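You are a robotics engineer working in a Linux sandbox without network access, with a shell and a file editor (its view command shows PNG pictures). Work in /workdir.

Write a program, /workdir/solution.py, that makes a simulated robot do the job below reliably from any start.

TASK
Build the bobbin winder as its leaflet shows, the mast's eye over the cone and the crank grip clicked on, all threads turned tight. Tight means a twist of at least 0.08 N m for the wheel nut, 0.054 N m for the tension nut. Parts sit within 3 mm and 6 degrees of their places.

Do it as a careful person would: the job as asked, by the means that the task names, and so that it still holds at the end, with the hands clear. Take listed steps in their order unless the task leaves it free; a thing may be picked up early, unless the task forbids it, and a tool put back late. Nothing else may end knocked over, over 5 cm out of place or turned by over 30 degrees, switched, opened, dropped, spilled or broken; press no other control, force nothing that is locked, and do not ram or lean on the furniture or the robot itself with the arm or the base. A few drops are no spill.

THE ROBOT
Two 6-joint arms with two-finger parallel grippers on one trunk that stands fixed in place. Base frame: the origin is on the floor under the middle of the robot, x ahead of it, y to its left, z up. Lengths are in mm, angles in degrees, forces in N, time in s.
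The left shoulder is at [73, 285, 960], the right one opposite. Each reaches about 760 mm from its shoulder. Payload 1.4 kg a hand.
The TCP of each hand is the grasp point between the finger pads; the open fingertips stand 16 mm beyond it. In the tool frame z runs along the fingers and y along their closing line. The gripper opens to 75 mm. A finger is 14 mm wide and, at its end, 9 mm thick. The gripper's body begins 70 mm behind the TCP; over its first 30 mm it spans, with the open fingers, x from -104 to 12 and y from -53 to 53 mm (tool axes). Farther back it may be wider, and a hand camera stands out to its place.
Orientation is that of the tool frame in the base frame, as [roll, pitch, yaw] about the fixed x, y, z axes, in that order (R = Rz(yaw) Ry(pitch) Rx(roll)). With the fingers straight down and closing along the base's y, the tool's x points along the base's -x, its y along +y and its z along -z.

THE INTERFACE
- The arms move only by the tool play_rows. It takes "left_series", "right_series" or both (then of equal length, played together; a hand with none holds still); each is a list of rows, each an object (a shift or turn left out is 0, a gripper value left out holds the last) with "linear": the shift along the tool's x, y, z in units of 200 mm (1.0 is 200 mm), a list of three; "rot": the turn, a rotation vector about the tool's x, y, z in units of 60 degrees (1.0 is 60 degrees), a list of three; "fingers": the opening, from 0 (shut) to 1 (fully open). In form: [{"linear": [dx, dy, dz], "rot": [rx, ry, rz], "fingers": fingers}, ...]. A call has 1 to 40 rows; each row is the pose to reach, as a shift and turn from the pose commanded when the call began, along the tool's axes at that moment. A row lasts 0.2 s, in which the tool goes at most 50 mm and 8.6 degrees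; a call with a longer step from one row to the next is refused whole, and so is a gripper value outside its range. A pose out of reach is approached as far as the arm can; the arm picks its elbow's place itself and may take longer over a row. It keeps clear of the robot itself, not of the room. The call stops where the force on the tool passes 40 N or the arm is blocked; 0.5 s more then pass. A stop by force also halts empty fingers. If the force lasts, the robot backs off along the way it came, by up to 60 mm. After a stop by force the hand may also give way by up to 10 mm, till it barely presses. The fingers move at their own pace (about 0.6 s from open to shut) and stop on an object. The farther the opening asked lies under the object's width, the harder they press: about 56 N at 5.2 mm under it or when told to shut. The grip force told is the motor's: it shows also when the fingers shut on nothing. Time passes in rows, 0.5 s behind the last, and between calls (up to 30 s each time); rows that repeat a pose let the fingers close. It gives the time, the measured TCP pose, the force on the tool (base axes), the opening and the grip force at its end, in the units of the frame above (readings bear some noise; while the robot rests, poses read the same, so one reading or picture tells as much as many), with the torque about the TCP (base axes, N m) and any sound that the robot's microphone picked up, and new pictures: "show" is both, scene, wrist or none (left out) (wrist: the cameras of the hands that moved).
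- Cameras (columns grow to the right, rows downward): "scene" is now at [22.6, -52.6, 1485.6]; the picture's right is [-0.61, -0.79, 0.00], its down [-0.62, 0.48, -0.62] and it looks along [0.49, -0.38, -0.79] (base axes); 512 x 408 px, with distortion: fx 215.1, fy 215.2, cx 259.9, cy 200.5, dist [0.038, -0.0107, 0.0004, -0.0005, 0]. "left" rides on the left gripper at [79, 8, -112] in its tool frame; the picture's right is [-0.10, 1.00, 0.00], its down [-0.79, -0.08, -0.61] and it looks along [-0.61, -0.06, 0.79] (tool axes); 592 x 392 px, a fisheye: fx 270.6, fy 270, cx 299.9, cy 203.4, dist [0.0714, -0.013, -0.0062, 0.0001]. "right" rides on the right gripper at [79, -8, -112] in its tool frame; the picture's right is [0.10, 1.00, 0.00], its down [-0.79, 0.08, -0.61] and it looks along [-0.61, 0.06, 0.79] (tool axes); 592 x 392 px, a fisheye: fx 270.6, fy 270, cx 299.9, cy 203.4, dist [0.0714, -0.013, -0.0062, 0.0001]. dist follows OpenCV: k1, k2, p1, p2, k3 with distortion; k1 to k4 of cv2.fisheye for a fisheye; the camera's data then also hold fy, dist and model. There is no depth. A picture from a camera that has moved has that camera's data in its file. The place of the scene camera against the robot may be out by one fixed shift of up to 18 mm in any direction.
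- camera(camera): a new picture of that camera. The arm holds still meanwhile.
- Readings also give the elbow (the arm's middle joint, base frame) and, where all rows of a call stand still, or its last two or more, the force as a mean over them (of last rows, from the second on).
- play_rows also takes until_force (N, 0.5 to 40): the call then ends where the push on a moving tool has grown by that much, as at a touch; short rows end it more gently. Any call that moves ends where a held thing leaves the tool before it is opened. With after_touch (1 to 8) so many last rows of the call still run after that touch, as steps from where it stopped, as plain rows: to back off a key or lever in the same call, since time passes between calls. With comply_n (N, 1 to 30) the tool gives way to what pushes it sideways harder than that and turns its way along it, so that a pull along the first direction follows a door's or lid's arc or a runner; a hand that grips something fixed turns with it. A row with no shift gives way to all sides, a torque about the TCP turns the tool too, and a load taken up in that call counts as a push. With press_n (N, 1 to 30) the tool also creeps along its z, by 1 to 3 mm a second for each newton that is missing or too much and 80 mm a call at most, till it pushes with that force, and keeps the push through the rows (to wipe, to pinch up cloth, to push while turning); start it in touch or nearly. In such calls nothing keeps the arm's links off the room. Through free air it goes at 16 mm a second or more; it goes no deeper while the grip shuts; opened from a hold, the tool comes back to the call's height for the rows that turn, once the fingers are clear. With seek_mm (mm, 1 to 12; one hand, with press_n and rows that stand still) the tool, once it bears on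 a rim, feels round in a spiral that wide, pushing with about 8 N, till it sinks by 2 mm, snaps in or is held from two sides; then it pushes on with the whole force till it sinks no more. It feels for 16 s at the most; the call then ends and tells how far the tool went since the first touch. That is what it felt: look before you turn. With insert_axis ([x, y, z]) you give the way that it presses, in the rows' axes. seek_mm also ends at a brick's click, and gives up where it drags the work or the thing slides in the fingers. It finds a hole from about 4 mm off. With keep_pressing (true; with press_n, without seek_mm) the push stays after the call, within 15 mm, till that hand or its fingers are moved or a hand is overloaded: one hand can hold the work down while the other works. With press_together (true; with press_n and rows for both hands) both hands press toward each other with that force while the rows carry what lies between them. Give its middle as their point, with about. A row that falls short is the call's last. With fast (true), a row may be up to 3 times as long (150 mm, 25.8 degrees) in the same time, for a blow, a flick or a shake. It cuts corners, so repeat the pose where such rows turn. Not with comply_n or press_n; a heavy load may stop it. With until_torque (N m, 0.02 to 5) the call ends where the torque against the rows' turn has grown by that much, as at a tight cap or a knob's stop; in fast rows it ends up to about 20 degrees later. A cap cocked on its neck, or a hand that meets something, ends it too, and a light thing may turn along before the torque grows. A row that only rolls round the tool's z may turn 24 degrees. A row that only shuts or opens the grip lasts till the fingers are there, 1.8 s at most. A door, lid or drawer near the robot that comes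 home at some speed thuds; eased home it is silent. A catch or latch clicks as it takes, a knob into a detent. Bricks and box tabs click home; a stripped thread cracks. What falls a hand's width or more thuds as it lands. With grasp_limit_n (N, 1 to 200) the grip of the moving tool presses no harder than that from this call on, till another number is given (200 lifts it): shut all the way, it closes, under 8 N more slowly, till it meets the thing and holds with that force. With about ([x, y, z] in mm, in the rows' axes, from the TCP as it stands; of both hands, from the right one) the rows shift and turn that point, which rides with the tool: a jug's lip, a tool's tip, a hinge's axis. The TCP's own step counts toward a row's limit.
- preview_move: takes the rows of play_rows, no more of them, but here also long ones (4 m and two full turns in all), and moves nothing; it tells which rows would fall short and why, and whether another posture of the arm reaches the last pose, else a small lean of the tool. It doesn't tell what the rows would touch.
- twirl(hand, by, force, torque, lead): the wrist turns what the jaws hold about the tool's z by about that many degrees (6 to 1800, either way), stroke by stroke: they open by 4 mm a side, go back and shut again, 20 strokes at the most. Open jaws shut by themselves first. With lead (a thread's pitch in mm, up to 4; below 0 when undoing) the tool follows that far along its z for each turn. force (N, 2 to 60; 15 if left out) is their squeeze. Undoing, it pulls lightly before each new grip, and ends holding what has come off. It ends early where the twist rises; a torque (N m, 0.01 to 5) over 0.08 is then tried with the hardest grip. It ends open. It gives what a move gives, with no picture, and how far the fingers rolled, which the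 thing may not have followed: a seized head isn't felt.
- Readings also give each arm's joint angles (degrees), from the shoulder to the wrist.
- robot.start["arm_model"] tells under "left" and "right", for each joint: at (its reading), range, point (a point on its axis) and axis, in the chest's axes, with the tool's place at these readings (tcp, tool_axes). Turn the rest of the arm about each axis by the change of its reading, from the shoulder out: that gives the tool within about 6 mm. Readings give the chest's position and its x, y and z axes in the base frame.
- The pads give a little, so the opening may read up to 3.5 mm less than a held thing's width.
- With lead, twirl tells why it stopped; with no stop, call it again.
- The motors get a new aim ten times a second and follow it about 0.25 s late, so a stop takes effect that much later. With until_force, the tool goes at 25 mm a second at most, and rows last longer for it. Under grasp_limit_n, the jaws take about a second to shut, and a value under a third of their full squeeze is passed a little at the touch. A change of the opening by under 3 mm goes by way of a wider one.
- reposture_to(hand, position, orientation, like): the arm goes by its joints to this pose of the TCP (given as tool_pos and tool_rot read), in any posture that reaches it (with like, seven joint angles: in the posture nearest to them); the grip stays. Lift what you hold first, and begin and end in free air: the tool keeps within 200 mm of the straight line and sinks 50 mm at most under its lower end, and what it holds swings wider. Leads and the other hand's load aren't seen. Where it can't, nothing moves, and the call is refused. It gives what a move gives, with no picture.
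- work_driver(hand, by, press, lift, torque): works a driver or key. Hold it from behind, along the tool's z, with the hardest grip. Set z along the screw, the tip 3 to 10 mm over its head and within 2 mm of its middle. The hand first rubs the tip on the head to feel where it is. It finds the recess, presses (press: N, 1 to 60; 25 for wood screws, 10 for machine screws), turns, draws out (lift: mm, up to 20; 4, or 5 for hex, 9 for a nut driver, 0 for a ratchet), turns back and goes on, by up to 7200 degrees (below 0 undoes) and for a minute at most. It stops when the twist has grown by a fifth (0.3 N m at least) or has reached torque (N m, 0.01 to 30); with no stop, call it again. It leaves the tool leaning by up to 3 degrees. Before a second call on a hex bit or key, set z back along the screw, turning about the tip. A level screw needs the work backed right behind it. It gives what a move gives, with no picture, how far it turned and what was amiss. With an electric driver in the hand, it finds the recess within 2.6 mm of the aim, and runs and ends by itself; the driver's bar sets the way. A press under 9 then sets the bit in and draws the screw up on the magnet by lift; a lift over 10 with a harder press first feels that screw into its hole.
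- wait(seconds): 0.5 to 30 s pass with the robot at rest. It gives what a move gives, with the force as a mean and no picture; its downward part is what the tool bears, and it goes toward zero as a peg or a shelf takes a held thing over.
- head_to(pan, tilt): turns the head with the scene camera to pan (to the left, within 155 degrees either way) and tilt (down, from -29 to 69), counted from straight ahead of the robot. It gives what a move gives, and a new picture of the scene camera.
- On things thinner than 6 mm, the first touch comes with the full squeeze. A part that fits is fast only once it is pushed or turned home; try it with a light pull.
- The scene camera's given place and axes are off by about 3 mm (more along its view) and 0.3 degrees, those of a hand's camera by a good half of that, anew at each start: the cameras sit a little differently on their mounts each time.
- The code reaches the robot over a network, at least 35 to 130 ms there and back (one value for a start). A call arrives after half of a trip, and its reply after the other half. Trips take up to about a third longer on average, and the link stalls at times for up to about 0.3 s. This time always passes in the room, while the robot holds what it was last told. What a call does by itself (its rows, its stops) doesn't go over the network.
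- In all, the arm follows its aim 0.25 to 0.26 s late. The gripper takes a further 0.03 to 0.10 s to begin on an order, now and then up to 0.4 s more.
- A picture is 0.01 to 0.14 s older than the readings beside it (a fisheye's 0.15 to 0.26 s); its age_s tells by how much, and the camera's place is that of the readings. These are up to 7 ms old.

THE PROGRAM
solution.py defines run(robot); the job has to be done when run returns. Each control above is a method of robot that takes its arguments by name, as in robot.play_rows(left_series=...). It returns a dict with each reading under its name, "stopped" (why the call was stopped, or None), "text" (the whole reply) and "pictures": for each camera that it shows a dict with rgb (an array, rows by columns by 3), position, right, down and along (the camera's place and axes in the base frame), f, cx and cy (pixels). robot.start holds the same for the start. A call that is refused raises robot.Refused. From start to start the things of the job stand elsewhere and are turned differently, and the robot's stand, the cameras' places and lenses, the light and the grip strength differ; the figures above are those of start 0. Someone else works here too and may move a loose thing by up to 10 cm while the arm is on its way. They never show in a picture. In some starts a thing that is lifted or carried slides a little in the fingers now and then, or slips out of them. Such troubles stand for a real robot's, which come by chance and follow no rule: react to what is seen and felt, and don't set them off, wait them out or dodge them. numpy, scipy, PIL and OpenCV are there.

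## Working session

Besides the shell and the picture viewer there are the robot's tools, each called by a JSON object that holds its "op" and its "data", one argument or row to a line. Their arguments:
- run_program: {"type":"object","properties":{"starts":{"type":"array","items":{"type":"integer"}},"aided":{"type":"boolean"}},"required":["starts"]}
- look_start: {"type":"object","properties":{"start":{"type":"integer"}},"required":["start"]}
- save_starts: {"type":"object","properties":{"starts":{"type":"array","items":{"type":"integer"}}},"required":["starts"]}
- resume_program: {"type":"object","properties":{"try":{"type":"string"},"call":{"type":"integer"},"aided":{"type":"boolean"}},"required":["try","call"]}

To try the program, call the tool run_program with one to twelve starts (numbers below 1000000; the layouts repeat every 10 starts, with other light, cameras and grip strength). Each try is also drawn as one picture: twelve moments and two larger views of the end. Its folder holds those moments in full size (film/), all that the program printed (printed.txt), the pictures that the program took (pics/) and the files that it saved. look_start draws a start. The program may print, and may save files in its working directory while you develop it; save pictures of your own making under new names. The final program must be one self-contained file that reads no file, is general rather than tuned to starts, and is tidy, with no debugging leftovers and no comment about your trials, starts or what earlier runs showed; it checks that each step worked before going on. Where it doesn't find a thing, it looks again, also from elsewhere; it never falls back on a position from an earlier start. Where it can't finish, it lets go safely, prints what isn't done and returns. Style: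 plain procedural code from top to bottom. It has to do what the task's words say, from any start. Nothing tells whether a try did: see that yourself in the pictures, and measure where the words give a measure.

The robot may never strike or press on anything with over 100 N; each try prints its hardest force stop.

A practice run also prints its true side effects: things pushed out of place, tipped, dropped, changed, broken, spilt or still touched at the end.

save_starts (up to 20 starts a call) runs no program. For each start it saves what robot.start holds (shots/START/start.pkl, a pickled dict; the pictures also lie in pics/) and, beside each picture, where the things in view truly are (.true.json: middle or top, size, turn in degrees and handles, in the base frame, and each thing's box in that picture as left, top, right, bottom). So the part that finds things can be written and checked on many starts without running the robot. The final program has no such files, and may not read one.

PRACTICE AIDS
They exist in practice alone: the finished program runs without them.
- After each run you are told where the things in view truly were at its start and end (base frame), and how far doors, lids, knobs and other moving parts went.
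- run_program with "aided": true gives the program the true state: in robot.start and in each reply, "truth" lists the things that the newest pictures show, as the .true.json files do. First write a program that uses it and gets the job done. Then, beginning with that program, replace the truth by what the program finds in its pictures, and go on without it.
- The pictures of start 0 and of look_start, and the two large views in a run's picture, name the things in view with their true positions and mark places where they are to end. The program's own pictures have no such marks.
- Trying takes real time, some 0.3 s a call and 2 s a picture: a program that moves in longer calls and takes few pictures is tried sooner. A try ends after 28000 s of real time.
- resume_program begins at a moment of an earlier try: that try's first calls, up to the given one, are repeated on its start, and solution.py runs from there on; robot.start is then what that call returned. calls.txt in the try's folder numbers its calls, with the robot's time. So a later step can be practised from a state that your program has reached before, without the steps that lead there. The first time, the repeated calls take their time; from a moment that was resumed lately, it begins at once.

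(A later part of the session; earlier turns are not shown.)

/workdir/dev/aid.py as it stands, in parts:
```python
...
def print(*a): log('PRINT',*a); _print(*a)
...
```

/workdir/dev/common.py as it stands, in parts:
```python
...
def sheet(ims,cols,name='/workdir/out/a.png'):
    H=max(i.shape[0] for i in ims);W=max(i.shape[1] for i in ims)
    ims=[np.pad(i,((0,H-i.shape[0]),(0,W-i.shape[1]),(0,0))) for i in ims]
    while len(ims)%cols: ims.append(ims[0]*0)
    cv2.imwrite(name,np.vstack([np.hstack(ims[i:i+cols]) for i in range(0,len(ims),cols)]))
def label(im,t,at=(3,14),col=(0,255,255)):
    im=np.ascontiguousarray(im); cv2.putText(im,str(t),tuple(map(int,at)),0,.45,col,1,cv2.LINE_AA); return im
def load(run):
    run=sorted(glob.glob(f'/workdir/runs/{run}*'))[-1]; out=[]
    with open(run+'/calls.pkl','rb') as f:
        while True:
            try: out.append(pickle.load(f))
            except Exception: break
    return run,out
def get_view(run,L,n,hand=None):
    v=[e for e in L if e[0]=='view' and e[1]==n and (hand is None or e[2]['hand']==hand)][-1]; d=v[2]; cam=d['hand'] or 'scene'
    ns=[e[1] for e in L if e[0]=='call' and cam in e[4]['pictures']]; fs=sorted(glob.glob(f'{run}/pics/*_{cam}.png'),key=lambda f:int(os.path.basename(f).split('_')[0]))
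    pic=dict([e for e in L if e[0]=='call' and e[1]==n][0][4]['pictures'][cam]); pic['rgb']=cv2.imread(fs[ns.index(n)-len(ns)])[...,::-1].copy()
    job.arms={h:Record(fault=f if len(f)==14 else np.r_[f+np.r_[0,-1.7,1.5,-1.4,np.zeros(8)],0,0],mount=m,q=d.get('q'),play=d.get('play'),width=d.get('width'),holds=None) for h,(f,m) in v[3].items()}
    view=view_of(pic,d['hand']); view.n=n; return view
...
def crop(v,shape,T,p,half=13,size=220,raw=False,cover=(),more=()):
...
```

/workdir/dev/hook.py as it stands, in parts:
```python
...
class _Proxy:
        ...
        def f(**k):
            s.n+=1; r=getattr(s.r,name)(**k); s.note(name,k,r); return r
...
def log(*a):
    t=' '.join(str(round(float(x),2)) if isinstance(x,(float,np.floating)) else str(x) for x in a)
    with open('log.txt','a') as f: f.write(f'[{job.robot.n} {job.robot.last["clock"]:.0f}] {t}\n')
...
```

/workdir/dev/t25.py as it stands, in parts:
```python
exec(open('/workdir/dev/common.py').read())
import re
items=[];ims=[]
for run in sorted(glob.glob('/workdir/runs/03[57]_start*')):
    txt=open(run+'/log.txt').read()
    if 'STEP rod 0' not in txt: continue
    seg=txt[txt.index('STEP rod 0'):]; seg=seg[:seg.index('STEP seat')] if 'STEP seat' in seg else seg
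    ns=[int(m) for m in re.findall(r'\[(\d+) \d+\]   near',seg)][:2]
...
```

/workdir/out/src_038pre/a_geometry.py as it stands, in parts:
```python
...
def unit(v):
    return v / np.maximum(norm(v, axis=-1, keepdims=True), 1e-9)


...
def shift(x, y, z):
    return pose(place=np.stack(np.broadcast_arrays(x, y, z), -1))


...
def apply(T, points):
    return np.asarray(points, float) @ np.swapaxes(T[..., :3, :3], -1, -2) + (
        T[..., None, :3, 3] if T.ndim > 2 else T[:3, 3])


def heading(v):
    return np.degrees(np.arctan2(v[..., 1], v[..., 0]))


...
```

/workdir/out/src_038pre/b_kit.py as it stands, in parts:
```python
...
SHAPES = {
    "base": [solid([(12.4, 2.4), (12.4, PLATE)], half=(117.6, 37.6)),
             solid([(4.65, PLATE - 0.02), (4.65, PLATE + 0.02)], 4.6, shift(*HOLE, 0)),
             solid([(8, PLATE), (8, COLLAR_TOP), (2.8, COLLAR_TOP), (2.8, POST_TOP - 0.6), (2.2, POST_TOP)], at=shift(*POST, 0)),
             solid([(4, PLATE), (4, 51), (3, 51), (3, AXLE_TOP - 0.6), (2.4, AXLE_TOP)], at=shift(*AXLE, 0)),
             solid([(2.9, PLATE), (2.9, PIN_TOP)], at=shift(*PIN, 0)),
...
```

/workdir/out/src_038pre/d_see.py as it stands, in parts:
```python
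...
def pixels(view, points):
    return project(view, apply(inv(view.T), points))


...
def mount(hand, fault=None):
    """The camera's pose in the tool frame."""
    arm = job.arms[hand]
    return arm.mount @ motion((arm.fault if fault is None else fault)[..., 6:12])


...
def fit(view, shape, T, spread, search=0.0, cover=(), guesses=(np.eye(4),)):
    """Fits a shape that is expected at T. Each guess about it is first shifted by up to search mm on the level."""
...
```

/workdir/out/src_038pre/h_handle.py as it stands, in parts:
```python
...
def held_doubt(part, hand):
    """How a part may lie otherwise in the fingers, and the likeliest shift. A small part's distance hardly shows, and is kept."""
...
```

View /workdir/out/a.png

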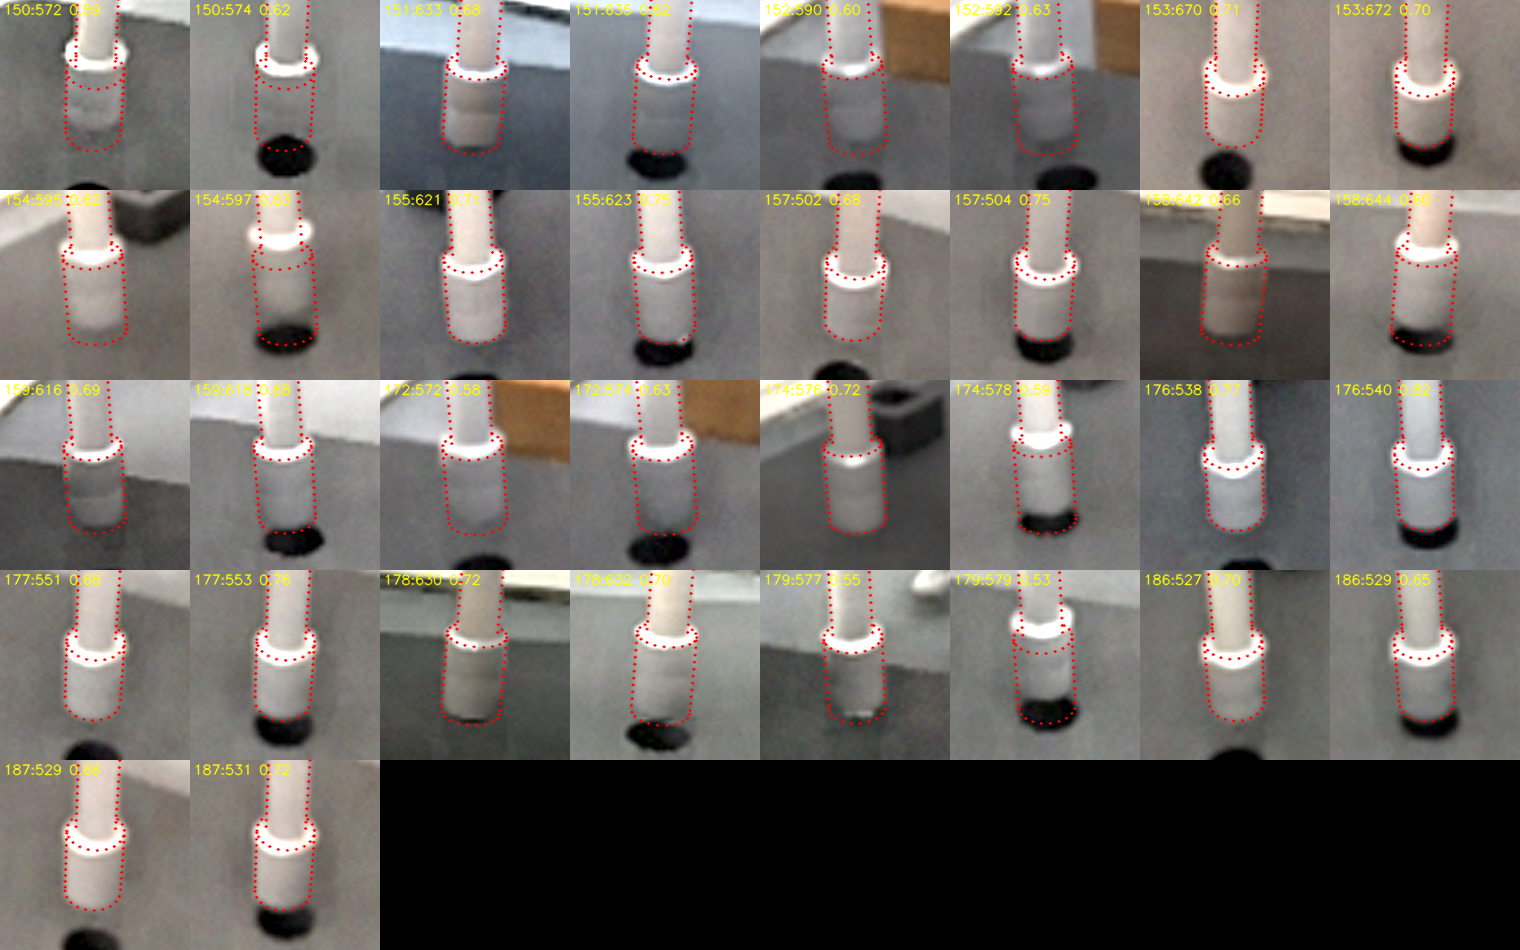

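```bash
cd /workdir; cat > dev/t26.py <<'E'
exec(open('/workdir/dev/common.py').read())
import re
ims=[]
for run in sorted(glob.glob('/workdir/runs/03[57]_start*')):
    txt=open(run+'/log.txt').read()
    if 'STEP rod 0' not in txt: continue
    seg=txt[txt.index('STEP rod 0'):]; seg=seg[:seg.index('STEP seat')] if 'STEP seat' in seg else seg
    ms=re.findall(r'\[(\d+) \d+\]   near.*slip \[(.*?)\]',seg)[:2]
    run,L=load(os.path.basename(run))
    for n,sl in ms:
        n=int(n); sl=np.array(sl.split(),float)
        v=get_view(run,L,n); f=[e for e in L if e[0]=='fit' and e[1]==n and e[2]=='rod'][-1]; v.T=f[7]
        T=v.T@inv(mount(v.hand)); part=Record(kind='rod',shape=SHAPES['rod'],grasped=inv(T)@f[4]@shift(*-sl)); part.axis=part.grasped[:3,2]
        doubt,likely=held_doubt(part,v.hand)
        shares=np.array([0,1,-1,2,-2,3,-3])
        fits=[fit(v,part.shape,T@shift(*s*likely)@part.grasped,doubt,0,()) for s in shares]
        off=[((inv(T)@x.T-part.grasped)[:3,3]@unit(likely)) for x in fits]
        def shine(TT):
            e=apply(inv(TT),v.T[:3,3]); a=np.radians(heading(e)+np.arange(-70,71,20)); c=np.c_[np.cos(a),np.sin(a)]
            g=v.rgb.astype(np.float32).mean(2)
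            s=lambda P:cv2.remap(g,*pixels(v,apply(TT,P)).astype(np.float32).T[:,None],cv2.INTER_LINEAR).mean()
            return np.log(s(np.c_[3.7*c,13+0*a])/s(np.c_[4.4*c,10.5+0*a]))
        sh=np.array([shine(x.T) for x in fits]); sc=np.array([x.score for x in fits])
        k=np.argmax(sc-0.02*abs(shares)+0.3*np.minimum(sh,.4))
        print(run[-3:],n,'was',round((inv(T)@f[4]-part.grasped)[:3,3]@unit(likely),1),round(f[5],2),'|',' '.join(f'{o:.1f}/{x.score:.2f}/{s:.1f}' for o,x,s in zip(off,fits,sh)),'->',round(off[k],1))
        ims.append(label(crop(v,SHAPES['rod'],fits[k].T,(0,0,8),15,190,False),f'{run[-3:]}:{n} {off[k]:.1f}'))
sheet(ims,8)
E
python dev/t26.py && echo ok
```

```text
150 572 was -0.2 0.59 | -0.3/0.60/0.0 2.7/0.64/0.7 -1.6/0.56/0.1 3.0/0.68/0.7 -2.6/0.51/0.0 3.6/0.65/0.5 -4.1/0.48/0.1 -> 3.0
150 574 was 0.5 0.62 | 0.4/0.61/0.0 1.8/0.64/0.7 -1.7/0.60/0.1 2.9/0.66/1.1 -3.0/0.54/0.0 4.8/0.58/-0.5 -3.8/0.59/0.0 -> 1.8
151 633 was 0.8 0.68 | 0.8/0.68/0.8 1.9/0.71/0.4 -1.8/0.60/0.1 2.0/0.69/0.4 -3.2/0.59/-0.0 4.2/0.62/-0.2 -4.4/0.58/-0.0 -> 1.9
151 635 was 1.4 0.62 | 0.3/0.53/0.8 1.4/0.63/0.9 -1.6/0.60/0.2 2.9/0.57/-0.3 -2.6/0.60/0.1 4.2/0.56/-0.5 -4.5/0.52/0.0 -> 1.4
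152 590 was 0.2 0.6 | 0.2/0.60/0.4 1.7/0.61/0.8 -1.7/0.55/0.1 2.5/0.62/0.4 -2.7/0.56/0.0 4.6/0.57/-0.2 -4.6/0.55/0.1 -> 0.2
152 592 was 0.2 0.63 | 0.2/0.63/0.5 1.5/0.65/0.8 -2.0/0.62/0.1 2.4/0.66/0.4 -2.3/0.60/0.0 4.9/0.60/-0.2 -4.8/0.56/0.1 -> 1.5
153 670 was 0.7 0.71 | 0.7/0.71/0.8 1.3/0.66/0.6 -1.7/0.63/0.1 2.3/0.65/-0.3 -3.1/0.60/0.1 4.8/0.57/-0.2 -4.2/0.60/0.1 -> 0.7
153 672 was 1.0 0.7 | 1.1/0.71/0.9 1.1/0.71/0.8 -2.2/0.61/0.1 2.0/0.54/-0.1 -2.2/0.63/0.1 4.5/0.55/-0.3 -4.4/0.56/0.2 -> 1.1
154 595 was 0.8 0.62 | 0.0/0.59/0.1 1.9/0.66/0.6 -1.2/0.61/0.1 3.3/0.73/0.2 -3.0/0.58/0.0 3.4/0.69/0.1 -4.3/0.53/0.1 -> 1.9
154 597 was -1.6 0.63 | 0.4/0.59/0.2 1.6/0.63/0.7 -1.6/0.65/0.1 3.3/0.65/0.3 -3.3/0.63/0.1 4.9/0.65/-0.5 -3.5/0.60/0.1 -> 1.6
155 621 was 2.0 0.71 | 0.0/0.65/0.1 2.0/0.73/0.6 -1.9/0.61/0.1 2.2/0.73/0.5 -2.8/0.59/0.0 4.2/0.66/-0.5 -4.5/0.57/0.1 -> 2.0
155 623 was 1.7 0.75 | 0.4/0.70/0.4 1.7/0.76/0.9 -1.7/0.69/0.1 2.3/0.73/0.7 -2.1/0.69/0.1 4.1/0.72/-0.6 -5.0/0.61/0.1 -> 1.7
157 502 was 0.5 0.68 | 0.5/0.70/0.3 0.6/0.71/0.2 -1.5/0.64/0.5 2.6/0.58/-0.5 -2.8/0.63/0.0 4.0/0.58/-0.3 -4.4/0.64/0.1 -> 0.5
157 504 was 0.1 0.75 | 0.2/0.75/0.7 0.2/0.73/0.6 -1.4/0.67/0.6 3.0/0.57/-0.5 -3.5/0.66/0.1 3.9/0.54/-0.3 -3.6/0.69/0.1 -> 0.2
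158 642 was 1.4 0.66 | 0.4/0.61/0.2 1.4/0.66/0.6 -1.2/0.60/0.1 2.8/0.68/0.2 -3.3/0.58/0.0 3.6/0.63/-0.3 -4.7/0.54/0.1 -> 1.4
158 644 was 0.1 0.6 | 0.1/0.60/0.2 1.5/0.64/0.8 -1.4/0.62/0.1 2.4/0.66/0.5 -2.3/0.58/0.1 4.1/0.62/-0.6 -4.5/0.58/0.1 -> 2.4
159 616 was 0.6 0.69 | 0.6/0.67/0.7 1.8/0.65/0.4 -1.4/0.63/0.1 3.0/0.60/-0.3 -2.7/0.60/0.1 4.4/0.52/-0.1 -4.6/0.57/-0.0 -> 0.6
159 618 was 0.5 0.68 | 0.6/0.68/0.9 1.1/0.65/0.9 -1.6/0.63/0.1 2.9/0.63/-0.4 -2.9/0.57/0.1 4.4/0.62/-0.2 -4.2/0.52/0.0 -> 0.6
172 572 was 0.7 0.58 | 0.6/0.58/0.6 1.6/0.60/0.8 -1.9/0.55/0.0 2.8/0.66/0.3 -2.5/0.56/-0.0 4.4/0.62/-0.5 -4.6/0.46/0.1 -> 2.8
172 574 was 1.1 0.63 | 1.0/0.57/0.8 1.2/0.64/1.0 -1.6/0.56/0.1 3.0/0.60/0.2 -2.4/0.53/0.1 4.5/0.58/-0.7 -4.3/0.53/0.2 -> 1.2
174 576 was 2.3 0.72 | -0.1/0.61/0.1 2.3/0.72/0.4 -1.3/0.59/0.1 2.4/0.73/0.3 -2.4/0.59/0.0 4.0/0.66/-0.4 -4.3/0.54/0.1 -> 2.3
174 578 was -0.8 0.59 | -0.8/0.59/0.1 2.0/0.59/0.7 -1.2/0.60/0.1 2.2/0.59/0.6 -3.0/0.54/0.1 5.0/0.57/-0.3 -4.7/0.52/0.1 -> 2.0
176 538 was 1.7 0.77 | 0.8/0.70/0.8 1.6/0.77/0.7 -1.9/0.68/0.1 1.9/0.79/0.4 -3.2/0.67/0.1 4.3/0.70/-0.4 -3.7/0.62/0.1 -> 1.6
176 540 was 1.5 0.82 | 1.0/0.70/1.0 1.5/0.83/1.0 -1.7/0.72/0.1 2.1/0.73/0.4 -2.1/0.68/0.1 4.3/0.69/-0.6 -4.4/0.56/0.1 -> 1.5
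177 551 was 0.4 0.68 | 0.4/0.70/0.7 0.7/0.69/0.5 -1.1/0.60/0.4 2.6/0.55/-0.5 -3.0/0.61/0.1 3.8/0.57/-0.3 -4.5/0.50/0.1 -> 0.4
177 553 was 0.2 0.76 | 0.2/0.77/0.8 0.4/0.71/0.6 -1.9/0.61/0.2 2.5/0.59/-0.5 -3.3/0.65/0.1 3.9/0.60/-0.3 -4.0/0.67/0.1 -> 0.2
178 630 was 0.5 0.72 | 0.6/0.72/0.6 1.4/0.74/0.3 -1.8/0.65/0.1 3.0/0.68/-0.4 -2.7/0.65/0.0 4.4/0.67/-0.1 -4.5/0.62/0.0 -> 0.6
178 632 was 0.3 0.7 | 0.3/0.69/0.8 1.5/0.69/0.5 -1.7/0.68/0.1 2.7/0.67/-0.5 -3.7/0.67/0.0 4.9/0.68/-0.1 -3.8/0.69/0.0 -> 0.3
179 577 was 2.2 0.55 | 0.6/0.51/0.1 2.2/0.55/0.9 -1.2/0.53/0.0 3.1/0.57/0.8 -2.5/0.45/0.0 3.9/0.56/0.2 -4.6/0.43/0.1 -> 3.1
179 579 was -0.3 0.53 | -0.2/0.52/0.2 1.9/0.56/0.8 -1.5/0.54/0.0 3.4/0.59/0.7 -1.7/0.46/0.0 3.7/0.57/0.4 -4.6/0.25/0.3 -> 3.4
186 527 was 2.3 0.7 | 0.4/0.58/0.5 2.3/0.69/0.6 -1.9/0.58/0.2 2.4/0.70/0.5 -2.9/0.57/0.1 4.5/0.61/-0.5 -4.3/0.51/0.0 -> 2.3
186 529 was 1.9 0.65 | -0.6/0.57/0.2 1.9/0.65/0.9 -1.4/0.66/0.2 2.1/0.65/0.7 -2.3/0.56/0.2 4.8/0.60/-0.6 -4.4/0.53/0.1 -> 1.9
187 529 was 0.7 0.66 | 0.7/0.69/0.7 1.1/0.68/0.5 -1.6/0.53/0.1 1.5/0.64/0.1 -3.0/0.53/0.1 4.0/0.52/-0.3 -4.8/0.55/0.1 -> 0.7
187 531 was 0.6 0.72 | 0.6/0.76/0.8 0.8/0.70/0.6 -2.1/0.63/0.1 1.9/0.64/-0.2 -2.6/0.64/0.1 4.0/0.59/-0.3 -4.1/0.59/0.1 -> 0.6
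ok
```

```bash
cd /workdir; for r in runs/03[357]_start*; do grep -A4 " pick rod" $r/log.txt | grep -E "picked|see rod" | awk '{$1="";$2="";printf "%s |",$0}'; echo; done | sed 's/see rod pick//g'; grep -n -i "rod" src/f_find.py src/e_room.py src/d_see.py
```

```text
   0.75 0.65 [ 0.2 -0.1 -0.3] |   0.78 0.68 [-0. 0. -0.7] |  picked w 4.3 sc 0.8 slip [-0.6 0.2 -0. -0. -0.6 0. ] err [-0.7 -1.3 0.3 0. ] |
   0.65 0.7 [ 0.1 -0.3 0. ] |   0.51 0.76 [ 1.5 0.4 -0.6] |  picked w 4.5 sc 0.55 slip [-0.2 0.4 0. -0.4 -0.4 -0. ] err [0.1 1.1 0.1 0. ] |
   0.72 0.68 [-0.2 0.1 -0.5] |   0.74 0.74 [ 0.4 0.8 -0.4] |  picked w 4.6 sc 0.65 slip [-0. 0.6 0. -0.7 -0.5 0.1] err [ 0.6 0.7 -0.7 1. ] |
   0.63 0.63 [-0.6 -0.7 -0.7] |   0.52 0.65 [ 1.1 0.6 -0.8] |  picked w 4.4 sc 0.62 slip [-0.1 0.1 -0. -1.1 -0.3 1.8] err [ 0.3 1.5 -1.7 1. ] |
   0.64 0.66 [-0.2 0.5 -0. ] |   0.36 0.59 [-0.2 0.5 -0.2] |  picked w 4.5 sc 0.73 slip [ 0.1 -0.1 0. 0.6 0.2 -0.5] err [-3.7 1.4 0.9 0. ] |
   0.36 0.62 [-0.4 -5.8 0.5] |  see rod insp 0.35 0.55 [-0.2 -2.6 0.4] |   0.3 0.66 [ 1.8 -5.5 -0.7] |   0.73 0.71 [ 0.6 0.2 -0.4] |   0.18 0.67 [ 0.3 0.2 -0. ] |  picked w 3.7 sc 0.66 slip [-0.2 0. 0. -0.4 -0.6 0.6] err [ 3.8 6.6 -1.6 8. ] |
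   0.73 0.56 [-0.5 1.6 -0.7] |   0.69 0.6 [ 0.7 -0.7 -0.3] |  picked w 3.8 sc 0.51 slip [ 0.4 -0.1 -0. 0.1 0.8 -0.4] err [0.7 3.9 2.2 0. ] |
   0.69 0.68 [ 0.5 -0.6 0.2] |   0.21 0.68 [-0.5 0.1 -0.8] |  picked w 4.5 sc 0.69 slip [-0.2 0.2 -0. -0.3 -0.7 0.8] err [-1.3 1.6 -0.6 0. ] |
   0.65 0.66 [-0.5 0.3 -0.8] |   0.68 0.75 [-0.1 -0.7 -0.6] |  picked w 3.7 sc 0.69 slip [-0.1 0.1 0. -0.9 -0.8 1.6] err [ 0.2 -0.7 -2.4 0. ] |
   0.66 0.56 [-0.8 -0.3 -0.3] |   0.26 0.64 [-0.5 0.5 0.1] |  picked w 4.8 sc 0.59 slip [-0.7 0.3 -0. -0.3 -1. 0.4] err [-0.8 -1.8 0.8 1. ] |
   0.67 0.67 [-1. 0.2 -1.4] |   0.65 0.74 [ 0.6 0.5 -0.5] |  picked w 4.7 sc 0.55 slip [-0.4 -0.3 -0. 0.2 -0.7 0.3] err [2. 1.2 0.3 0. ] |
   0.68 0.67 [ 0.1 1.1 -0.5] |   0.22 0.63 [ 0.2 0.3 -0.7] |  picked w 3.8 sc 0.67 slip [-0.2 0.1 0. -1.2 0.1 1.5] err [-2.8 -1.7 0.8 1. ] |
   0.67 0.61 [-0.2 0.1 -0.3] |   0.76 0.64 [ 0.3 0.4 -0.6] |  picked w 3.7 sc 0.77 slip [-0.2 0.7 -0. -0.9 -0.2 0.3] err [-1.6 -0.1 0.2 0. ] |
   0.74 0.63 [1.2 0.1 0.8] |   0.68 0.7 [0.3 0.2 0.2] |  picked w 4.6 sc 0.77 slip [-0.8 0.2 0. -0.1 -0.4 -0.3] err [-0.1 2.2 0.1 0. ] |
   0.65 0.68 [ 0.8 -0.2 0.5] |   0.27 0.67 [-0.1 0.4 0.1] |  picked w 4.5 sc 0.62 slip [ 0.2 0. -0. -0.3 0.1 0.3] err [ 0.5 1.5 -0.4 0. ] |
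   0.77 0.58 [ 0.1 0.1 -0.7] |   0.24 0.7 [ 0.1 0.3 -0.4] |  picked w 3.6 sc 0.67 slip [ 0.1 0.5 0. -0.6 -0.4 0.5] err [ 4.6 6.2 -0.3 10. ] |


   0.67 0.67 [ 0.1 0.8 -0.3] |   0.18 0.63 [-0.1 0.2 -0.6] |  picked w 3.8 sc 0.57 slip [-0.6 0.7 -0. -1.2 -1.1 0.6] err [ 0.5 -0.7 0.1 0. ] |

   0.65 0.67 [-0. 0.2 0. ] |   0.31 0.63 [ 0.9 0.5 -0.5] |  picked w 4.3 sc 0.67 slip [-0.1 0. 0. -0.9 -0.5 1.8] err [ 0.4 2. -2. 0. ] |

   0.73 0.61 [0.9 0.3 0.1] |   0.28 0.57 [-0.4 0.3 -0. ] |  picked w 4.2 sc 0.75 slip [-0.2 0.9 -0. -1.2 -0.6 0.6] err [-2.5 1.3 -0.6 0. ] |
   0.72 0.64 [-0.1 -0.7 -0.2] |   0.25 0.6 [-0.2 -0. -0.4] |  picked w 4.5 sc 0.66 slip [-0.5 0.1 0. -0. -0.4 -0.1] err [ 0.4 1.1 -0.3 0. ] |
   0.76 0.7 [ 0.9 -0.4 0.2] |   0.33 0.73 [ 0.7 0.6 -0.1] |  picked w 4.0 sc 0.77 slip [-0.2 -0.1 -0. -0.2 -0.4 0.2] err [-0.1 0.3 -1.2 0. ] |
   0.65 0.55 [ 0.2 -0.4 -0.4] |   0.59 0.66 [ 1.3 0.5 -0.1] |  picked w 3.8 sc 0.56 slip [-0.2 -0.3 -0. 0.8 -0.2 -0.6] err [1.2 1.3 1.1 8. ] |
   0.63 0.6 [ 0.3 1.1 -0.2] |   0.77 0.65 [ 0.1 0.4 -0.9] |  picked w 4.4 sc 0.74 slip [-0.1 0.2 0. -1.3 -0.6 1.4] err [-1.1 0.7 -0.8 0. ] |
   0.76 0.66 [ 0.4 0.3 -0. ] |   0.26 0.48 [-1.1 0. -0.5] |  picked w 4.5 sc 0.69 slip [-0.3 0.2 -0. -0.2 -0.4 0.2] err [ 0.7 0.7 -1.1 1. ] |
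src/f_find.py:33:    step = max(np.sqrt(np.prod(high - low) / 500), 0.7)
src/f_find.py:204:def guess_rod(views, rod):
src/f_find.py:205:    """Guesses about the rod in either end of its block, where it may lean."""
src/f_find.py:209:        suppose(rod, leaning(best_views(views, apply(T, 42 * UP), 3), rod.shape, T, 9, others(rod, T[:3, 3])), 1.5, 1.5)
src/f_find.py:210:        guesses.append(judge(views, rod, 3))
src/f_find.py:311:    guesses, taken = [], [t for t in job.things if t is not mast and upright(t) and t.kind not in ("block", "rod")]
src/f_find.py:329:def rate_rod(views, T):
src/f_find.py:330:    """How clearly the pictures show a thin bar at T that ends where the rod does, unlike an edge, a seam or the mast's wire."""
src/f_find.py:347:    return strength.max() * (0.4 + rate_rod(near, best) if part.kind == "rod" else 1), best
src/f_find.py:355:    tiles = np.dstack([40 * np.round(points[..., :2] / 40), floors])[seen & ((floors > TABLE) | (part.kind == "rod"))]
src/f_find.py:358:        if part.kind == "rod":
src/f_find.py:372:    if part.kind == "rod":
src/f_find.py:373:        guess.rating += 0.7 * rate_rod(best_views(views, middle_of(part), 3), guess.T) - 0.1
src/f_find.py:386:    guesses = {"mast": guess_mast, "rod": guess_rod}.get(thing.kind, guess_upright)(views, thing)
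src/f_find.py:420:    for kind in ("wheel", "cone", "board", "block", "rod", "washer", "disc", "disc", "seat", "crank grip", "bobbin",
```

```bash
cd /workdir; cat src/f_find.py
```

```text
# ------------------------------------------------------------------ finding the parts

def on_bench(points, margin=0.0):
    """Which points lie over the part of the bench where the winder's parts can be."""
    x, y = np.moveaxis(apply(inv(job.bench), points)[..., :2], -1, 0)
    return (x > -430 + margin) & (x < 200) & (y > margin - job.wall) & (y < 160 - margin) & (
        apply(inv(job.leaflet), points)[..., 0] < 200 * (y < (inv(job.bench) @ job.leaflet)[1, 3] - LEAFLET_WIDTH / 2) - margin)


def tints(view):
    """For each pixel, how much lighter, redder and yellower than the table it is."""
    if not hasattr(view, "tints"):
        r, g, b = np.moveaxis(np.log(view.rgb.astype(np.float32) + 10), 2, 0)
        image = np.dstack([(r + g + b) / 3, r - g, g - b])
        uv = np.stack(np.meshgrid(np.arange(4, image.shape[1], 8.0), np.arange(4, image.shape[0], 8.0)), -1)
        table = shown(view, uv) & on_bench(at_height(view, uv, TABLE), 15).reshape(uv.shape[:2])
        cells = sample(image, uv)
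        usual = np.median(cells[table if table.sum() > 20 else shown(view, uv)], 0)
        plain = (table & np.all(abs(cells - usual) < (0.35, 0.06, 0.06), -1)).astype(np.float32)
        light = cv2.GaussianBlur(plain * (cells[..., 0] - usual[0]), (0, 0), 4) / (cv2.GaussianBlur(plain, (0, 0), 4) + 0.02)
        view.tints = image - usual
        view.tints[..., 0] -= cv2.resize(light, image.shape[1::-1])
    return view.tints


def silhouette(view, shape, T, cover):
    """Pixels that a shape at T covers, and the solids in cover leave open."""
    corners = pixels(view, np.vstack([apply(s.T, np.array([(x, y, z) for x in (-1, 1) for y in (-1, 1) for z in s.z[[0, -1]]])
                                            * np.r_[s.half + s.r.max(), 1]) for s in placed(shape, T)]))
    low, high = corners.min(0), corners.max(0)
    step = max(np.sqrt(np.prod(high - low) / 500), 0.7)
    uv = np.stack(np.meshgrid(np.arange(low[0], high[0], step), np.arange(low[1], high[1], step)), -1).reshape(-1, 2)
    uv = uv[shown(view, uv)] if len(uv) else uv
    if len(uv) < 10:
        return uv[:0]
    eye, along = view.T[:3, 3], rays(view, uv)
    covered = np.any([hides(s, eye + 1000 * along, eye) for s in placed(shape, T)], 0)
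    for s in cover:
        covered &= ~hides(s, eye + (norm(T[:3, 3] - eye) - 12) * along, eye)
    return uv[covered]


def likeness(tint, kind):
    """How well pixels match the colour of this kind of thing, from 0 to 1."""
    light, red, yellow = LOOKS[kind]
    hue = np.exp(-0.5 * ((tint[..., 1] - red) ** 2 + (tint[..., 2] - yellow) ** 2) / (0.05 + 0.22 * np.hypot(red, yellow)) ** 2)
    return hue * np.clip(tint[..., 0] / light, 0, 1) if light else hue


def sharpness(view, points):
    """How well a picture shows these points; zero where it doesn't."""
    eye = view.T[:3, 3]
    over_trunk = eye[0] + (points[..., 0] - eye[0]) * (eye[2] - 855) / (eye[2] - points[..., 2]) < 172
    return shown(view, pixels(view, points)) * ~(over_trunk & (eye[2] > 855)) * (200 / norm(points - eye, axis=-1)) ** 3


def best_views(views, point, count):
    rated = sorted(((sharpness(view, point + [(0, 0, 0), (12, 0, 0), (-12, 0, 0), (0, 12, 0), (0, -12, 0)]).min(), i)
                    for i, view in enumerate(views)), reverse=True)
    return [views[i] for rate, i in rated[:count] if rate > 0.15 * rated[0][0]]


def blur_of(view, thing):
    """The doubt about the camera's own pose, as it bears on a thing in the picture."""
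    return np.diag(np.repeat([0.3, 0.5 + norm(thing.T[:3, 3] - view.T[:3, 3]) / 200], 3) ** 2)


def fit_thing(view, thing, search=0.0):
    cover = others(thing, thing.T[:3, 3])
    found = fit(view, thing.shape, thing.T, thing.doubt + blur_of(view, thing), search, cover)
    covered = silhouette(view, thing.shape, found.T, cover)
    found.colour = likeness(sample(tints(view), covered), thing.kind).mean() if len(covered) else 0.0
    found.good = found.score > 0.42 and found.colour > 0.15
    return found


def sight(view, thing, search=0.0):
    """Fits a thing in a picture; a good fit corrects its pose and narrows the doubt about it."""
    found, blur = fit_thing(view, thing, search), blur_of(view, thing)
    if found.good:
        weight = found.info - found.info @ np.linalg.solve(found.info + inv(blur), found.info)
        thing.T = thing.T @ motion(thing.doubt @ np.linalg.solve(thing.doubt + blur, step_of(inv(thing.T) @ found.T)))
        thing.doubt = inv(inv(thing.doubt) + weight)
    return found


def suppose(thing, T, across, tipping=0.3, high=0.3):
    """Takes a thing to be at T, give or take so many mm across, degrees of tipping and mm in height."""
    round_ = lean(T) < 20 and thing.kind not in ("board", "block", "wheel", "mast")
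    frame = np.kron(np.eye(2), T[:3, :3])
    thing.T, thing.doubt = T, frame.T @ np.diag(np.square([tipping, tipping, 0.3 if round_ else 3, across, across, high])) @ frame


def middle_of(thing):
    return apply(thing.T, (-12, -8, 90) if thing.kind == "mast" else (0, 0, thing.shape[0].z[-1] / 2))


CELL = 2.0
BENCH_GRID = np.stack(np.meshgrid(np.arange(-450, 200, CELL), np.arange(-640, 180, CELL), [0], indexing="ij"), -1)[:, :, 0]


def bench_map(views, kind, height):
    """Points of the bench at this height, and how much all pictures together show this kind's colour there."""
    points = apply(job.bench, BENCH_GRID + height * UP)
    total, weights = np.zeros(points.shape[:2]), np.full(points.shape[:2], 0.01)
    for view in views:
        if height not in view.maps:
            view.maps[height] = pixels(view, points).astype(np.float32), sharpness(view, points).astype(np.float16)
        uv, weight = view.maps[height]
        total += weight * cv2.remap(likeness(tints(view), kind).astype(np.float32), uv, None, cv2.INTER_LINEAR)
        weights += weight
    return points, (total / weights).astype(np.float32)


def patches(views, kind, height, half, radius, count, taken):
    """Level poses, best first, of patches of this kind's colour that have the form of a rounded slab."""
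    points, like = bench_map(views, kind, height)
    side = np.arange(-int((max(half) + radius + 14) / CELL), int((max(half) + radius + 14) / CELL) + 1) * CELL
    cells, yaws, scores = np.stack(np.meshgrid(side, side, indexing="ij"), -1), np.arange(0, 180, min(180, 330 / (max(half) + 1e-9))), []
    for yaw in yaws:
        out = norm(np.maximum(abs(cells @ turn("z", yaw)[:2, :2]) - half, 0), axis=-1) - radius
        inside, around = out < 0, (out > 4) & (out < 12)
        scores.append(cv2.filter2D(like, -1, (inside / inside.sum() - 1.3 * around / around.sum()).astype(np.float32)))
    best, found = np.max(scores, 0) * on_bench(points) * np.exp(-(np.maximum(BENCH_GRID[..., 1] - 20, 0) / 70) ** 2), []
    for thing in taken:
        s = placed(thing.shape, thing.T)[0]
        best[norm(np.maximum(abs(apply(inv(s.T), points))[..., :2] - s.half, 0), axis=-1) < s.r.max() + 3] = 0
    while len(found) < count and best.max() > 0.04:
        i, j = np.unravel_index(np.argmax(best), best.shape)
        yaw = heading(job.bench[:3, 0]) + yaws[np.argmax([score[i, j] for score in scores])]
        found.append((best[i, j], shift(*points[i, j, :2], TABLE) @ turn("z", yaw)))
        best[norm(points - points[i, j], axis=-1) < radius + max(half) + 10] = 0
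    return found


def judge(views, thing, search):
    """A guess: how well the thing, as it is supposed to be, explains its best pictures, and its fitted pose."""
    fits = [sight(view, thing, search) for view in best_views(views, middle_of(thing), 3)]
    return Record(rating=sum(found.score + 0.25 * found.colour for found in fits) * 1.1 / (len(fits) + 0.4), T=thing.T, doubt=thing.doubt)


def upright(thing):
    return thing.T is not None and lean(thing.T) < 20


def first(kind):
    return next((thing for thing in job.things if thing.kind == kind and thing.T is not None), None)


def floor_under(points, below, part):
    """The height of the table, or of the highest flat top lower than below, under each point."""
    floor = np.full(points.shape[:-1], TABLE)
    for thing in job.things:
        for s in placed(thing.shape[:1], thing.T) if thing is not part and upright(thing) else ():
            if s.r[0] + s.half.min() > 20:
                top = s.T[2, 3] + s.z[1]
                over = norm(np.maximum(abs(apply(inv(s.T), points)[..., :2]) - s.half, 0), axis=-1) < s.r[0] + 2
                floor = np.where(over & (top < below), np.maximum(floor, top), floor)
    return floor


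def turn_to_crank(views, wheel, within=180):
    """Turns the wheel's pose to where the light top of its crank pin shows; tells whether it showed."""
    poses, light = wheel.T @ turn("z", np.arange(-within, within, 1.5)), 0
    tops, views = apply(poses, [(*CRANK, CRANK_TOP)])[:, 0], best_views(views, wheel.T[:3, 3], 3)
    beside = [apply(poses @ turn("z", angle), [(*CRANK, CRANK_TOP)])[:, 0] for angle in (-10, 10)]
    cover = others(wheel, wheel.T[:3, 3]) + placed(wheel.shape[:1], wheel.T)
    for view in views:
        tint = cv2.GaussianBlur(tints(view), (0, 0), 1.2)
        top, rim = sample(tint, pixels(view, tops)), sample(tint, pixels(view, np.array(beside))).mean(0)
        free = shown(view, pixels(view, tops)) & ~np.any([hides(s, tops, view.T[:3, 3], 2) for s in cover], 0)
        light = light + free * (top[:, 0] - rim[:, 0] - 0.3 * abs(top[:, 1]) + 0.3 * rim[:, 1]) / len(views)
    if np.max(light) < 0.3:
        return False
    found = fit(views[0], wheel.shape[1:], poses[np.argmax(light)], (0.05, 0.05, 0.05, 1.5, 1.5, 0.1), 1.5, cover)
    wheel.T = found.T if found.score > 0.35 and len(views) == 1 else poses[np.argmax(light)]
    return found.score > 0.35


def guess_upright(views, thing):
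    """Guesses about a thing that stands on the table or on one of the board's stands."""
    body, board = thing.shape[0], first("board")
    taken = [t for t in job.things if t is not thing and upright(t) and (t is not board or LOOKS[thing.kind] == WOOD)]
    found, guesses = patches(views, thing.kind, 6 * round(min(0.6 * body.z[-1], 24) / 6), body.half, body.r.max(), 9, taken), []
    places = [(strength, T) for strength, T in found if strength > 0.25 * found[0][0]]
    if body.half.any():
        places = [(strength, T @ turn("z", yaw)) for strength, T in places[:4] for yaw in (0, -8, 8, -16, 16)]
    if board and thing.kind in ("washer", "disc"):
        places += [(0.8, T) for T in board.T @ shift(np.array([-60, 0, 60]), 0, STAND)
                   if all(norm((T - t.T)[:2, 3]) > 15 for t in taken)]
    for strength, T in places:
        suppose(thing, T, 7)
        if thing.kind == "wheel":
            judge(views, thing, 16)
            turn_to_crank(views, thing)
            suppose(thing, thing.T, 4)
        guesses.append(judge(views, thing, 6 + 0.3 * max(body.r.max(), body.z[-1] / 2, body.half.min())))
        guesses[-1].rating += 0.25 * strength
    return guesses


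def guess_rod(views, rod):
    """Guesses about the rod in either end of its block, where it may lean."""
    block = first("block")
    guesses = []
    for T in block.T @ shift(np.array([-25, 25]), 0, 6) if block else ():
        suppose(rod, leaning(best_views(views, apply(T, 42 * UP), 3), rod.shape, T, 9, others(rod, T[:3, 3])), 1.5, 1.5)
        guesses.append(judge(views, rod, 3))
        guesses[-1].rating += 0.1
    return guesses


def ridge(views, starts, ends, radius):
    """How clearly the pictures show a thin bar between each start and end."""
    total = np.zeros(starts.shape[:-1])
    for view in views:
        points = starts[..., None, :] + np.linspace(0.1, 0.9, 14)[:, None] * (ends - starts)[..., None, :]
        across = unit(np.cross((ends - starts)[..., None, :], points - view.T[:3, 3]))
        uv = pixels(view, points)
        step = pixels(view, points + across) - uv
        reach = radius + 2 / norm(step, axis=-1, keepdims=True)
        middle, left, right = (sample(tints(view), uv + side * reach * step) for side in (0, 1, -1))
        contrast = np.minimum(norm(middle - left, axis=-1), norm(middle - right, axis=-1)) - 2 * abs(middle[..., 1:]).max(-1) * 0.2
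        total = total + (np.clip(contrast, 0, 0.3) * shown(view, uv)).mean(-1)
    return total / max(len(views), 1) / 0.3


def rate_mast(views, poses):
    """How clearly the pictures show the mast's black foot, its stem and its arm in these poses (rows)."""
    foot, neck, bend, eye = np.moveaxis(apply(poses, [(0, 0, 0), (0, 0, MAST_FOOT), (0, 0, MAST_TOP), (*MAST_EYE, MAST_TOP)]), 1, 0)
    along = apply(poses, np.array([3, 8, 15, 22, 29, 36, 41, -11, -8, 52, 55])[:, None] * UP)
    black = sum(likeness(sample(tints(view), pixels(view, along)), "tyre") for view in views) / len(views)
    sunk = np.maximum(TABLE + 2 - np.minimum(np.minimum(foot[:, 2], bend[:, 2]), eye[:, 2]), 0) / 20 + (eye[:, 2] - TABLE) / 1000
    return np.column_stack([0.5 * ridge(views, foot, neck, 5) + 0.8 * (black[:, :7].mean(1) - black[:, 7:].mean(1)),
                            ridge(views, neck, bend, 2), ridge(views, bend, eye, 2) - sunk])


def polish_mast(views, mast, T):
    """A list with the guess that comes of nudging this pose of the mast, or an empty one."""
    near = best_views(views, apply(T, (0, 0, 90)), 4)
    for size in (1, 0.7, 0.4) if near else ():
        nudges = motion(job.rng.normal(0, size, (300, 6)) * (1.2, 1.2, 4, 1.5, 1.5, 2) * (np.arange(300) > 0)[:, None])
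        tried = T @ shift(0, 0, 60) @ nudges @ shift(0, 0, -60)
        shows = rate_mast(near, tried)
        T, shows = tried[np.argmax(shows.sum(1))], shows[np.argmax(shows.sum(1))]
    if not near or shows.min() < 0.15 or not on_bench(apply(T, [(0, 0, 20), (0, 0, MAST_TOP)]), -15).all():
        return []
    suppose(mast, T, 2, 2, 1.5)
    guess = judge(views, mast, 0)
    solids = obstacles(skip=[mast], room=False) + slabs_of([(placed(LEAFLET, job.leaflet)[0], 9.0)])
    sunk = -clearance(part_balls(placed(mast.shape, guess.T))[:, None, :3], np.zeros(1), solids).min(-1)
    guess.rating = 0.75 * guess.rating + 0.25 * shows.min() + 0.3 * shows.mean() - 0.5 * np.clip(sunk / 5, 0, 1).mean()
    return [guess]


def guess_arm(views, mast, stem, reach):
    """Guesses about a mast whose stem lies along the z axis of this pose, shifted by up to reach."""
    roll, along = (a.ravel() for a in np.meshgrid(np.arange(0, 360, 4.0), np.linspace(-reach, reach, 13)))
    poses, near, guesses = stem @ shift(0, 0, along) @ turn("z", roll), best_views(views, apply(stem, (0, 0, 90)), 4), []
    shows = rate_mast(near, poses).sum(1) if near else None
    for _ in range(3) if near else ():
        guesses += polish_mast(views, mast, poses[np.argmax(shows)])
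        shows[abs(wrap(roll - roll[np.argmax(shows)])) < 30] = -9
    return guesses


def thin_lines(view):
    """The strengths and ends of the clearest thin grey lines in a picture, as if they lay on the base's plate."""
    grid, lines = np.arange(-225, 226, 1.5), []
    frame = shift(*at_height(view, [(view.lens["cx"], 100)], TABLE)[0]) @ shift(0, 0, PLATE)
    colours = flat_map(view, frame, grid, grid)
    colours[~on_bench(apply(frame, np.stack(np.meshgrid(grid, grid, [0], indexing="ij"), -1)[:, :, 0]), 8)] = np.nan
    for yaw in range(0, 180, 2):
        turned = cv2.warpAffine(colours, cv2.getRotationMatrix2D((150, 150), -yaw, 1), (301, 301), borderValue=(np.nan,) * 3)
        left, right = (turned - np.roll(turned, side, 1) for side in (3, -3))
        contrast = np.minimum(abs(left.mean(2)), abs(right.mean(2))) * (left.mean(2) * right.mean(2) > 0) - np.ptp(left + right, axis=2) / 2
        strength = cv2.blur(np.clip(np.nan_to_num(contrast), 0, 0.3), (1, 53))
        i, j = np.unravel_index(np.argmax(strength), strength.shape)
        lines.append((strength[i, j], apply(frame @ turn("z", yaw), [(grid[i] + end, grid[j], 0) for end in (-40, 40)])))
    return [line for k, line in enumerate(lines) if line[0] >= max(lines[(k + near) % 90][0] for near in range(-5, 6))]


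def clearest_lines(views, count):
    """The ends of the clearest thin lines in all pictures, and how they shift for each mm that they lie over the plate."""
    for view in views:
        view.lines = view.lines or thin_lines(view)
    lines = sorted([(strength, ends, view.T[:3, 3] - ends) for view in views for strength, ends in view.lines], key=lambda line: -line[0])
    return [(ends, up / up[:, 2:]) for _, ends, up in lines[:count]]


def guess_by_wire(views, mast):
    """Guesses about a mast whose foot doesn't show, as on the dark base: a picture gives its stem's line, the others its height."""
    heights, stems = np.stack(np.meshgrid(*[np.arange(2, 70, 2.0)] * 2), -1).reshape(-1, 2, 1), []
    for ends, up in clearest_lines(views, 12):
        low, high = np.moveaxis(ends + up * (heights - PLATE), 1, 0)
        shows = ridge(best_views(views, ends.mean(0), 4), low, high, 2) - heights.sum(1)[:, 0] / 2000
        stems.append((shows.max(), (low + high)[np.argmax(shows)] / 2, unit(high - low)[np.argmax(shows)]))
    guesses, tried = [], []
    for _, middle, way in sorted(stems, key=lambda stem: -stem[0]):
        if len(tried) < 2 and all(norm(np.cross(middle - known, way)) > 8 for known in tried):
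            tried.append(middle)
            for sign in (1, -1):
                guesses += guess_arm(views, mast, shift(*middle) @ aligned(UP, sign * way) @ shift(0, 0, -100), 30)
    return guesses


def guess_mast(views, mast):
    """Guesses about the lying mast: first its black foot, then its stem, then its arm."""
    guesses, taken = [], [t for t in job.things if t is not mast and upright(t) and t.kind not in ("block", "rod")]
    for _, foot in patches(views, "tyre", 6, np.array([16.0, 0.0]), 4.5, 5, taken):
        yaw, rise, side = (a.ravel() for a in np.meshgrid(np.r_[-13:14, 167:194], np.arange(-2, 13, 2.0), (-2, 0, 2)))
        poses = foot @ turn("z", yaw) @ shift(0, side, 5) @ turn("y", 90 - rise) @ shift(0, 0, -MAST_FOOT / 2)
        stems = ridge(best_views(views, foot[:3, 3], 4), *np.moveaxis(apply(poses, [(0, 0, MAST_FOOT), (0, 0, MAST_TOP)]), 1, 0), 2)
        if stems.max() > 0.15:
            guesses += guess_arm(views, mast, poses[np.argmax(stems - rise / 300)], 12)
    return guesses + (guess_by_wire(views, mast) if job.attempt and all(guess.rating < 0.9 for guess in guesses) else [])


def on_its_side(part):
    """The pose in which a turned part lies on a level floor, with its middle over the origin."""
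    body = part.shape[0]
    poses = turn("y", np.arange(80, 125, 0.5)) @ shift(0, 0, -body.z[-1] / 2)
    heights = -apply(poses, np.column_stack([body.r, 0 * body.r, body.z]))[..., 2].min(1)
    return shift(0, 0, heights.min()) @ poses[np.argmin(heights)]


def rate_rod(views, T):
    """How clearly the pictures show a thin bar at T that ends where the rod does, unlike an edge, a seam or the mast's wire."""
    before, after, own = ridge(views, *apply(T, np.array([[-30, 88, 15], [-3, 115, 85]])[..., None] * UP), 3)
    return own - max(before, after)


def best_outline(views, part, place, rest, reach, slabs):
    """How strongly, and in which pose, the pictures best show a part that rests freely on the floor round this place."""
    grid, body = np.arange(-reach, reach + 0.1, 1.25), part.shape[0]
    places = place @ shift(*np.meshgrid(grid, grid), 0).reshape(-1, 4, 4)
    spots, room = places[:, :3, 3], np.array([6 + 0.7 * min(body.r.max(), body.z[-1] / 2)])
    floors = floor_under(spots + 7 * turn("z", np.arange(0, 360, 90))[:, None, :3, 0], np.inf, part)
    free = np.all(abs(floors - spots[:, 2]) < 1, 0) & on_bench(spots, 15)
    free &= clearance(spots[:, None] + (room + 2) * UP, room, slabs, 1.0).min(-1) > 0
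    near = best_views(views, apply(place @ rest, body.z[-1] / 2 * UP), 2) if free.any() else []
    strength = free * sum(cv2.dilate(outline_strength(view, part.shape, place @ rest, places @ rest, ()).reshape(len(grid), -1), None).ravel()
                          for view in near) / (len(near) + 0.4)
    best = places[np.argmax(strength)] @ rest
    return strength.max() * (0.4 + rate_rod(near, best) if part.kind == "rod" else 1), best


def fallen_poses(views, part):
    """The likeliest poses of a part that has fallen: it may stand on top of other things, or lie on its side."""
    body, points, slabs = part.shape[0], apply(job.bench, BENCH_GRID[::4, ::4]), obstacles(skip=[part], room=False)
    floors, radius, side = floor_under(points, np.inf, part), np.median(body.r), on_its_side(part)
    seen = on_bench(points) & (np.max([sharpness(view, points) for view in views], 0) > 0.15)
    tiles = np.dstack([40 * np.round(points[..., :2] / 40), floors])[seen & ((floors > TABLE) | (part.kind == "rod"))]
    starts = [(shift(*tile), np.eye(4), 20) for tile in np.unique(tiles, axis=0)]
    for floor in (0, PLATE) if body.z[-1] > body.r.max() else ():
        if part.kind == "rod":
            lines = [ends + up * (floor + radius - PLATE) - radius * UP for ends, up in clearest_lines(views, 24)]
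            starts += [(shift(*(a + b) / 2) @ turn("z", heading(b - a) + yaw), side, 20) for a, b in lines for yaw in (0, 180)]
        else:
            taken = [t for t in job.things if t is not part and upright(t) and (t is not job.base or not floor)]
            found = patches(views, part.kind, floor + 6 * round(radius / 6), np.array([max(body.z[-1] / 2 - radius, 0), 0]), radius, 3, taken)
            starts += [(T @ shift(0, 0, floor) @ turn("z", yaw), side, 10) for _, T in found for yaw in range(0, 360, 10)]
    found = sorted((best_outline(views, part, *start, slabs) for start in starts), key=lambda best: -best[0])
    return [T for strength, T in found[:10] if strength > 0]


def guess_at(views, part, T):
    suppose(part, T, 2)
    guess = judge(views, part, 3)
    if part.kind == "rod":
        guess.rating += 0.7 * rate_rod(best_views(views, middle_of(part), 3), guess.T) - 0.1
    return guess


def misses_at(thing, T):
    return sum(norm((missed - T)[:2, 3]) < 60 for missed in thing.missed)


def guesses_about(views, thing, leads=()):
    """Guesses about a thing, also at the poses in leads, best first.

    One beyond the tape is likelier to be a part of the other kit, and one where the fingers have missed to be an illusion.
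    """
    guesses = {"mast": guess_mast, "rod": guess_rod}.get(thing.kind, guess_upright)(views, thing)
    guesses += [guess_at(views, thing, T) for T in leads]
    thing.T = None
    return sorted(guesses, key=lambda g: np.clip((inv(job.bench) @ g.T)[1, 3] / 400, 0, 0.2) + 0.07 * misses_at(thing, g.T) - g.rating)


def find(views, thing, leads=()):
    """Finds a thing in these pictures; where they leave a doubt, it adds closer ones of the likeliest places."""
    checked, beyond = [], []
    for _ in range(6):
        guesses = [g for g in guesses_about(views, thing, leads) if all(norm((g.T - T)[:3, 3]) > 25 for T in beyond)]
        if not guesses:
            return False
        best = guesses[0]
        rival = max([g.rating for g in guesses if norm((g.T - best.T) @ (-30, 0, 0, 1) if thing.kind == "mast" else (g.T - best.T)[:3, 3]) > 15
                     and thing.kind != "disc"], default=0)
        unchecked = [g for g in guesses if all(norm((g.T - T)[:3, 3]) > 25 for T in checked)]
        if best.rating > max(0.8, rival + 0.2) or best.rating > 0.7 and not any(g is best for g in unchecked):
            thing.T, thing.doubt = best.T, best.doubt
            return True
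        if not unchecked:
            return False
        thing.T = unchecked[0].T
        checked.append(thing.T)
        try:
            views.append(look_at(middle_of(thing), 200, before=best_views(views, middle_of(thing), 1), skip=[thing]))
        except OutOfSight:
            beyond.append(thing.T)
    thing.T = None
    return False


def find_parts(views):
    """Finds the plainest things first, since they tell where the others can't be."""
    for kind in ("wheel", "cone", "board", "block", "rod", "washer", "disc", "disc", "seat", "crank grip", "bobbin",
                 "tension nut", "tyre", "wheel nut", "mast", "spindle", "spring"):
        find(views, new_thing(kind))
```

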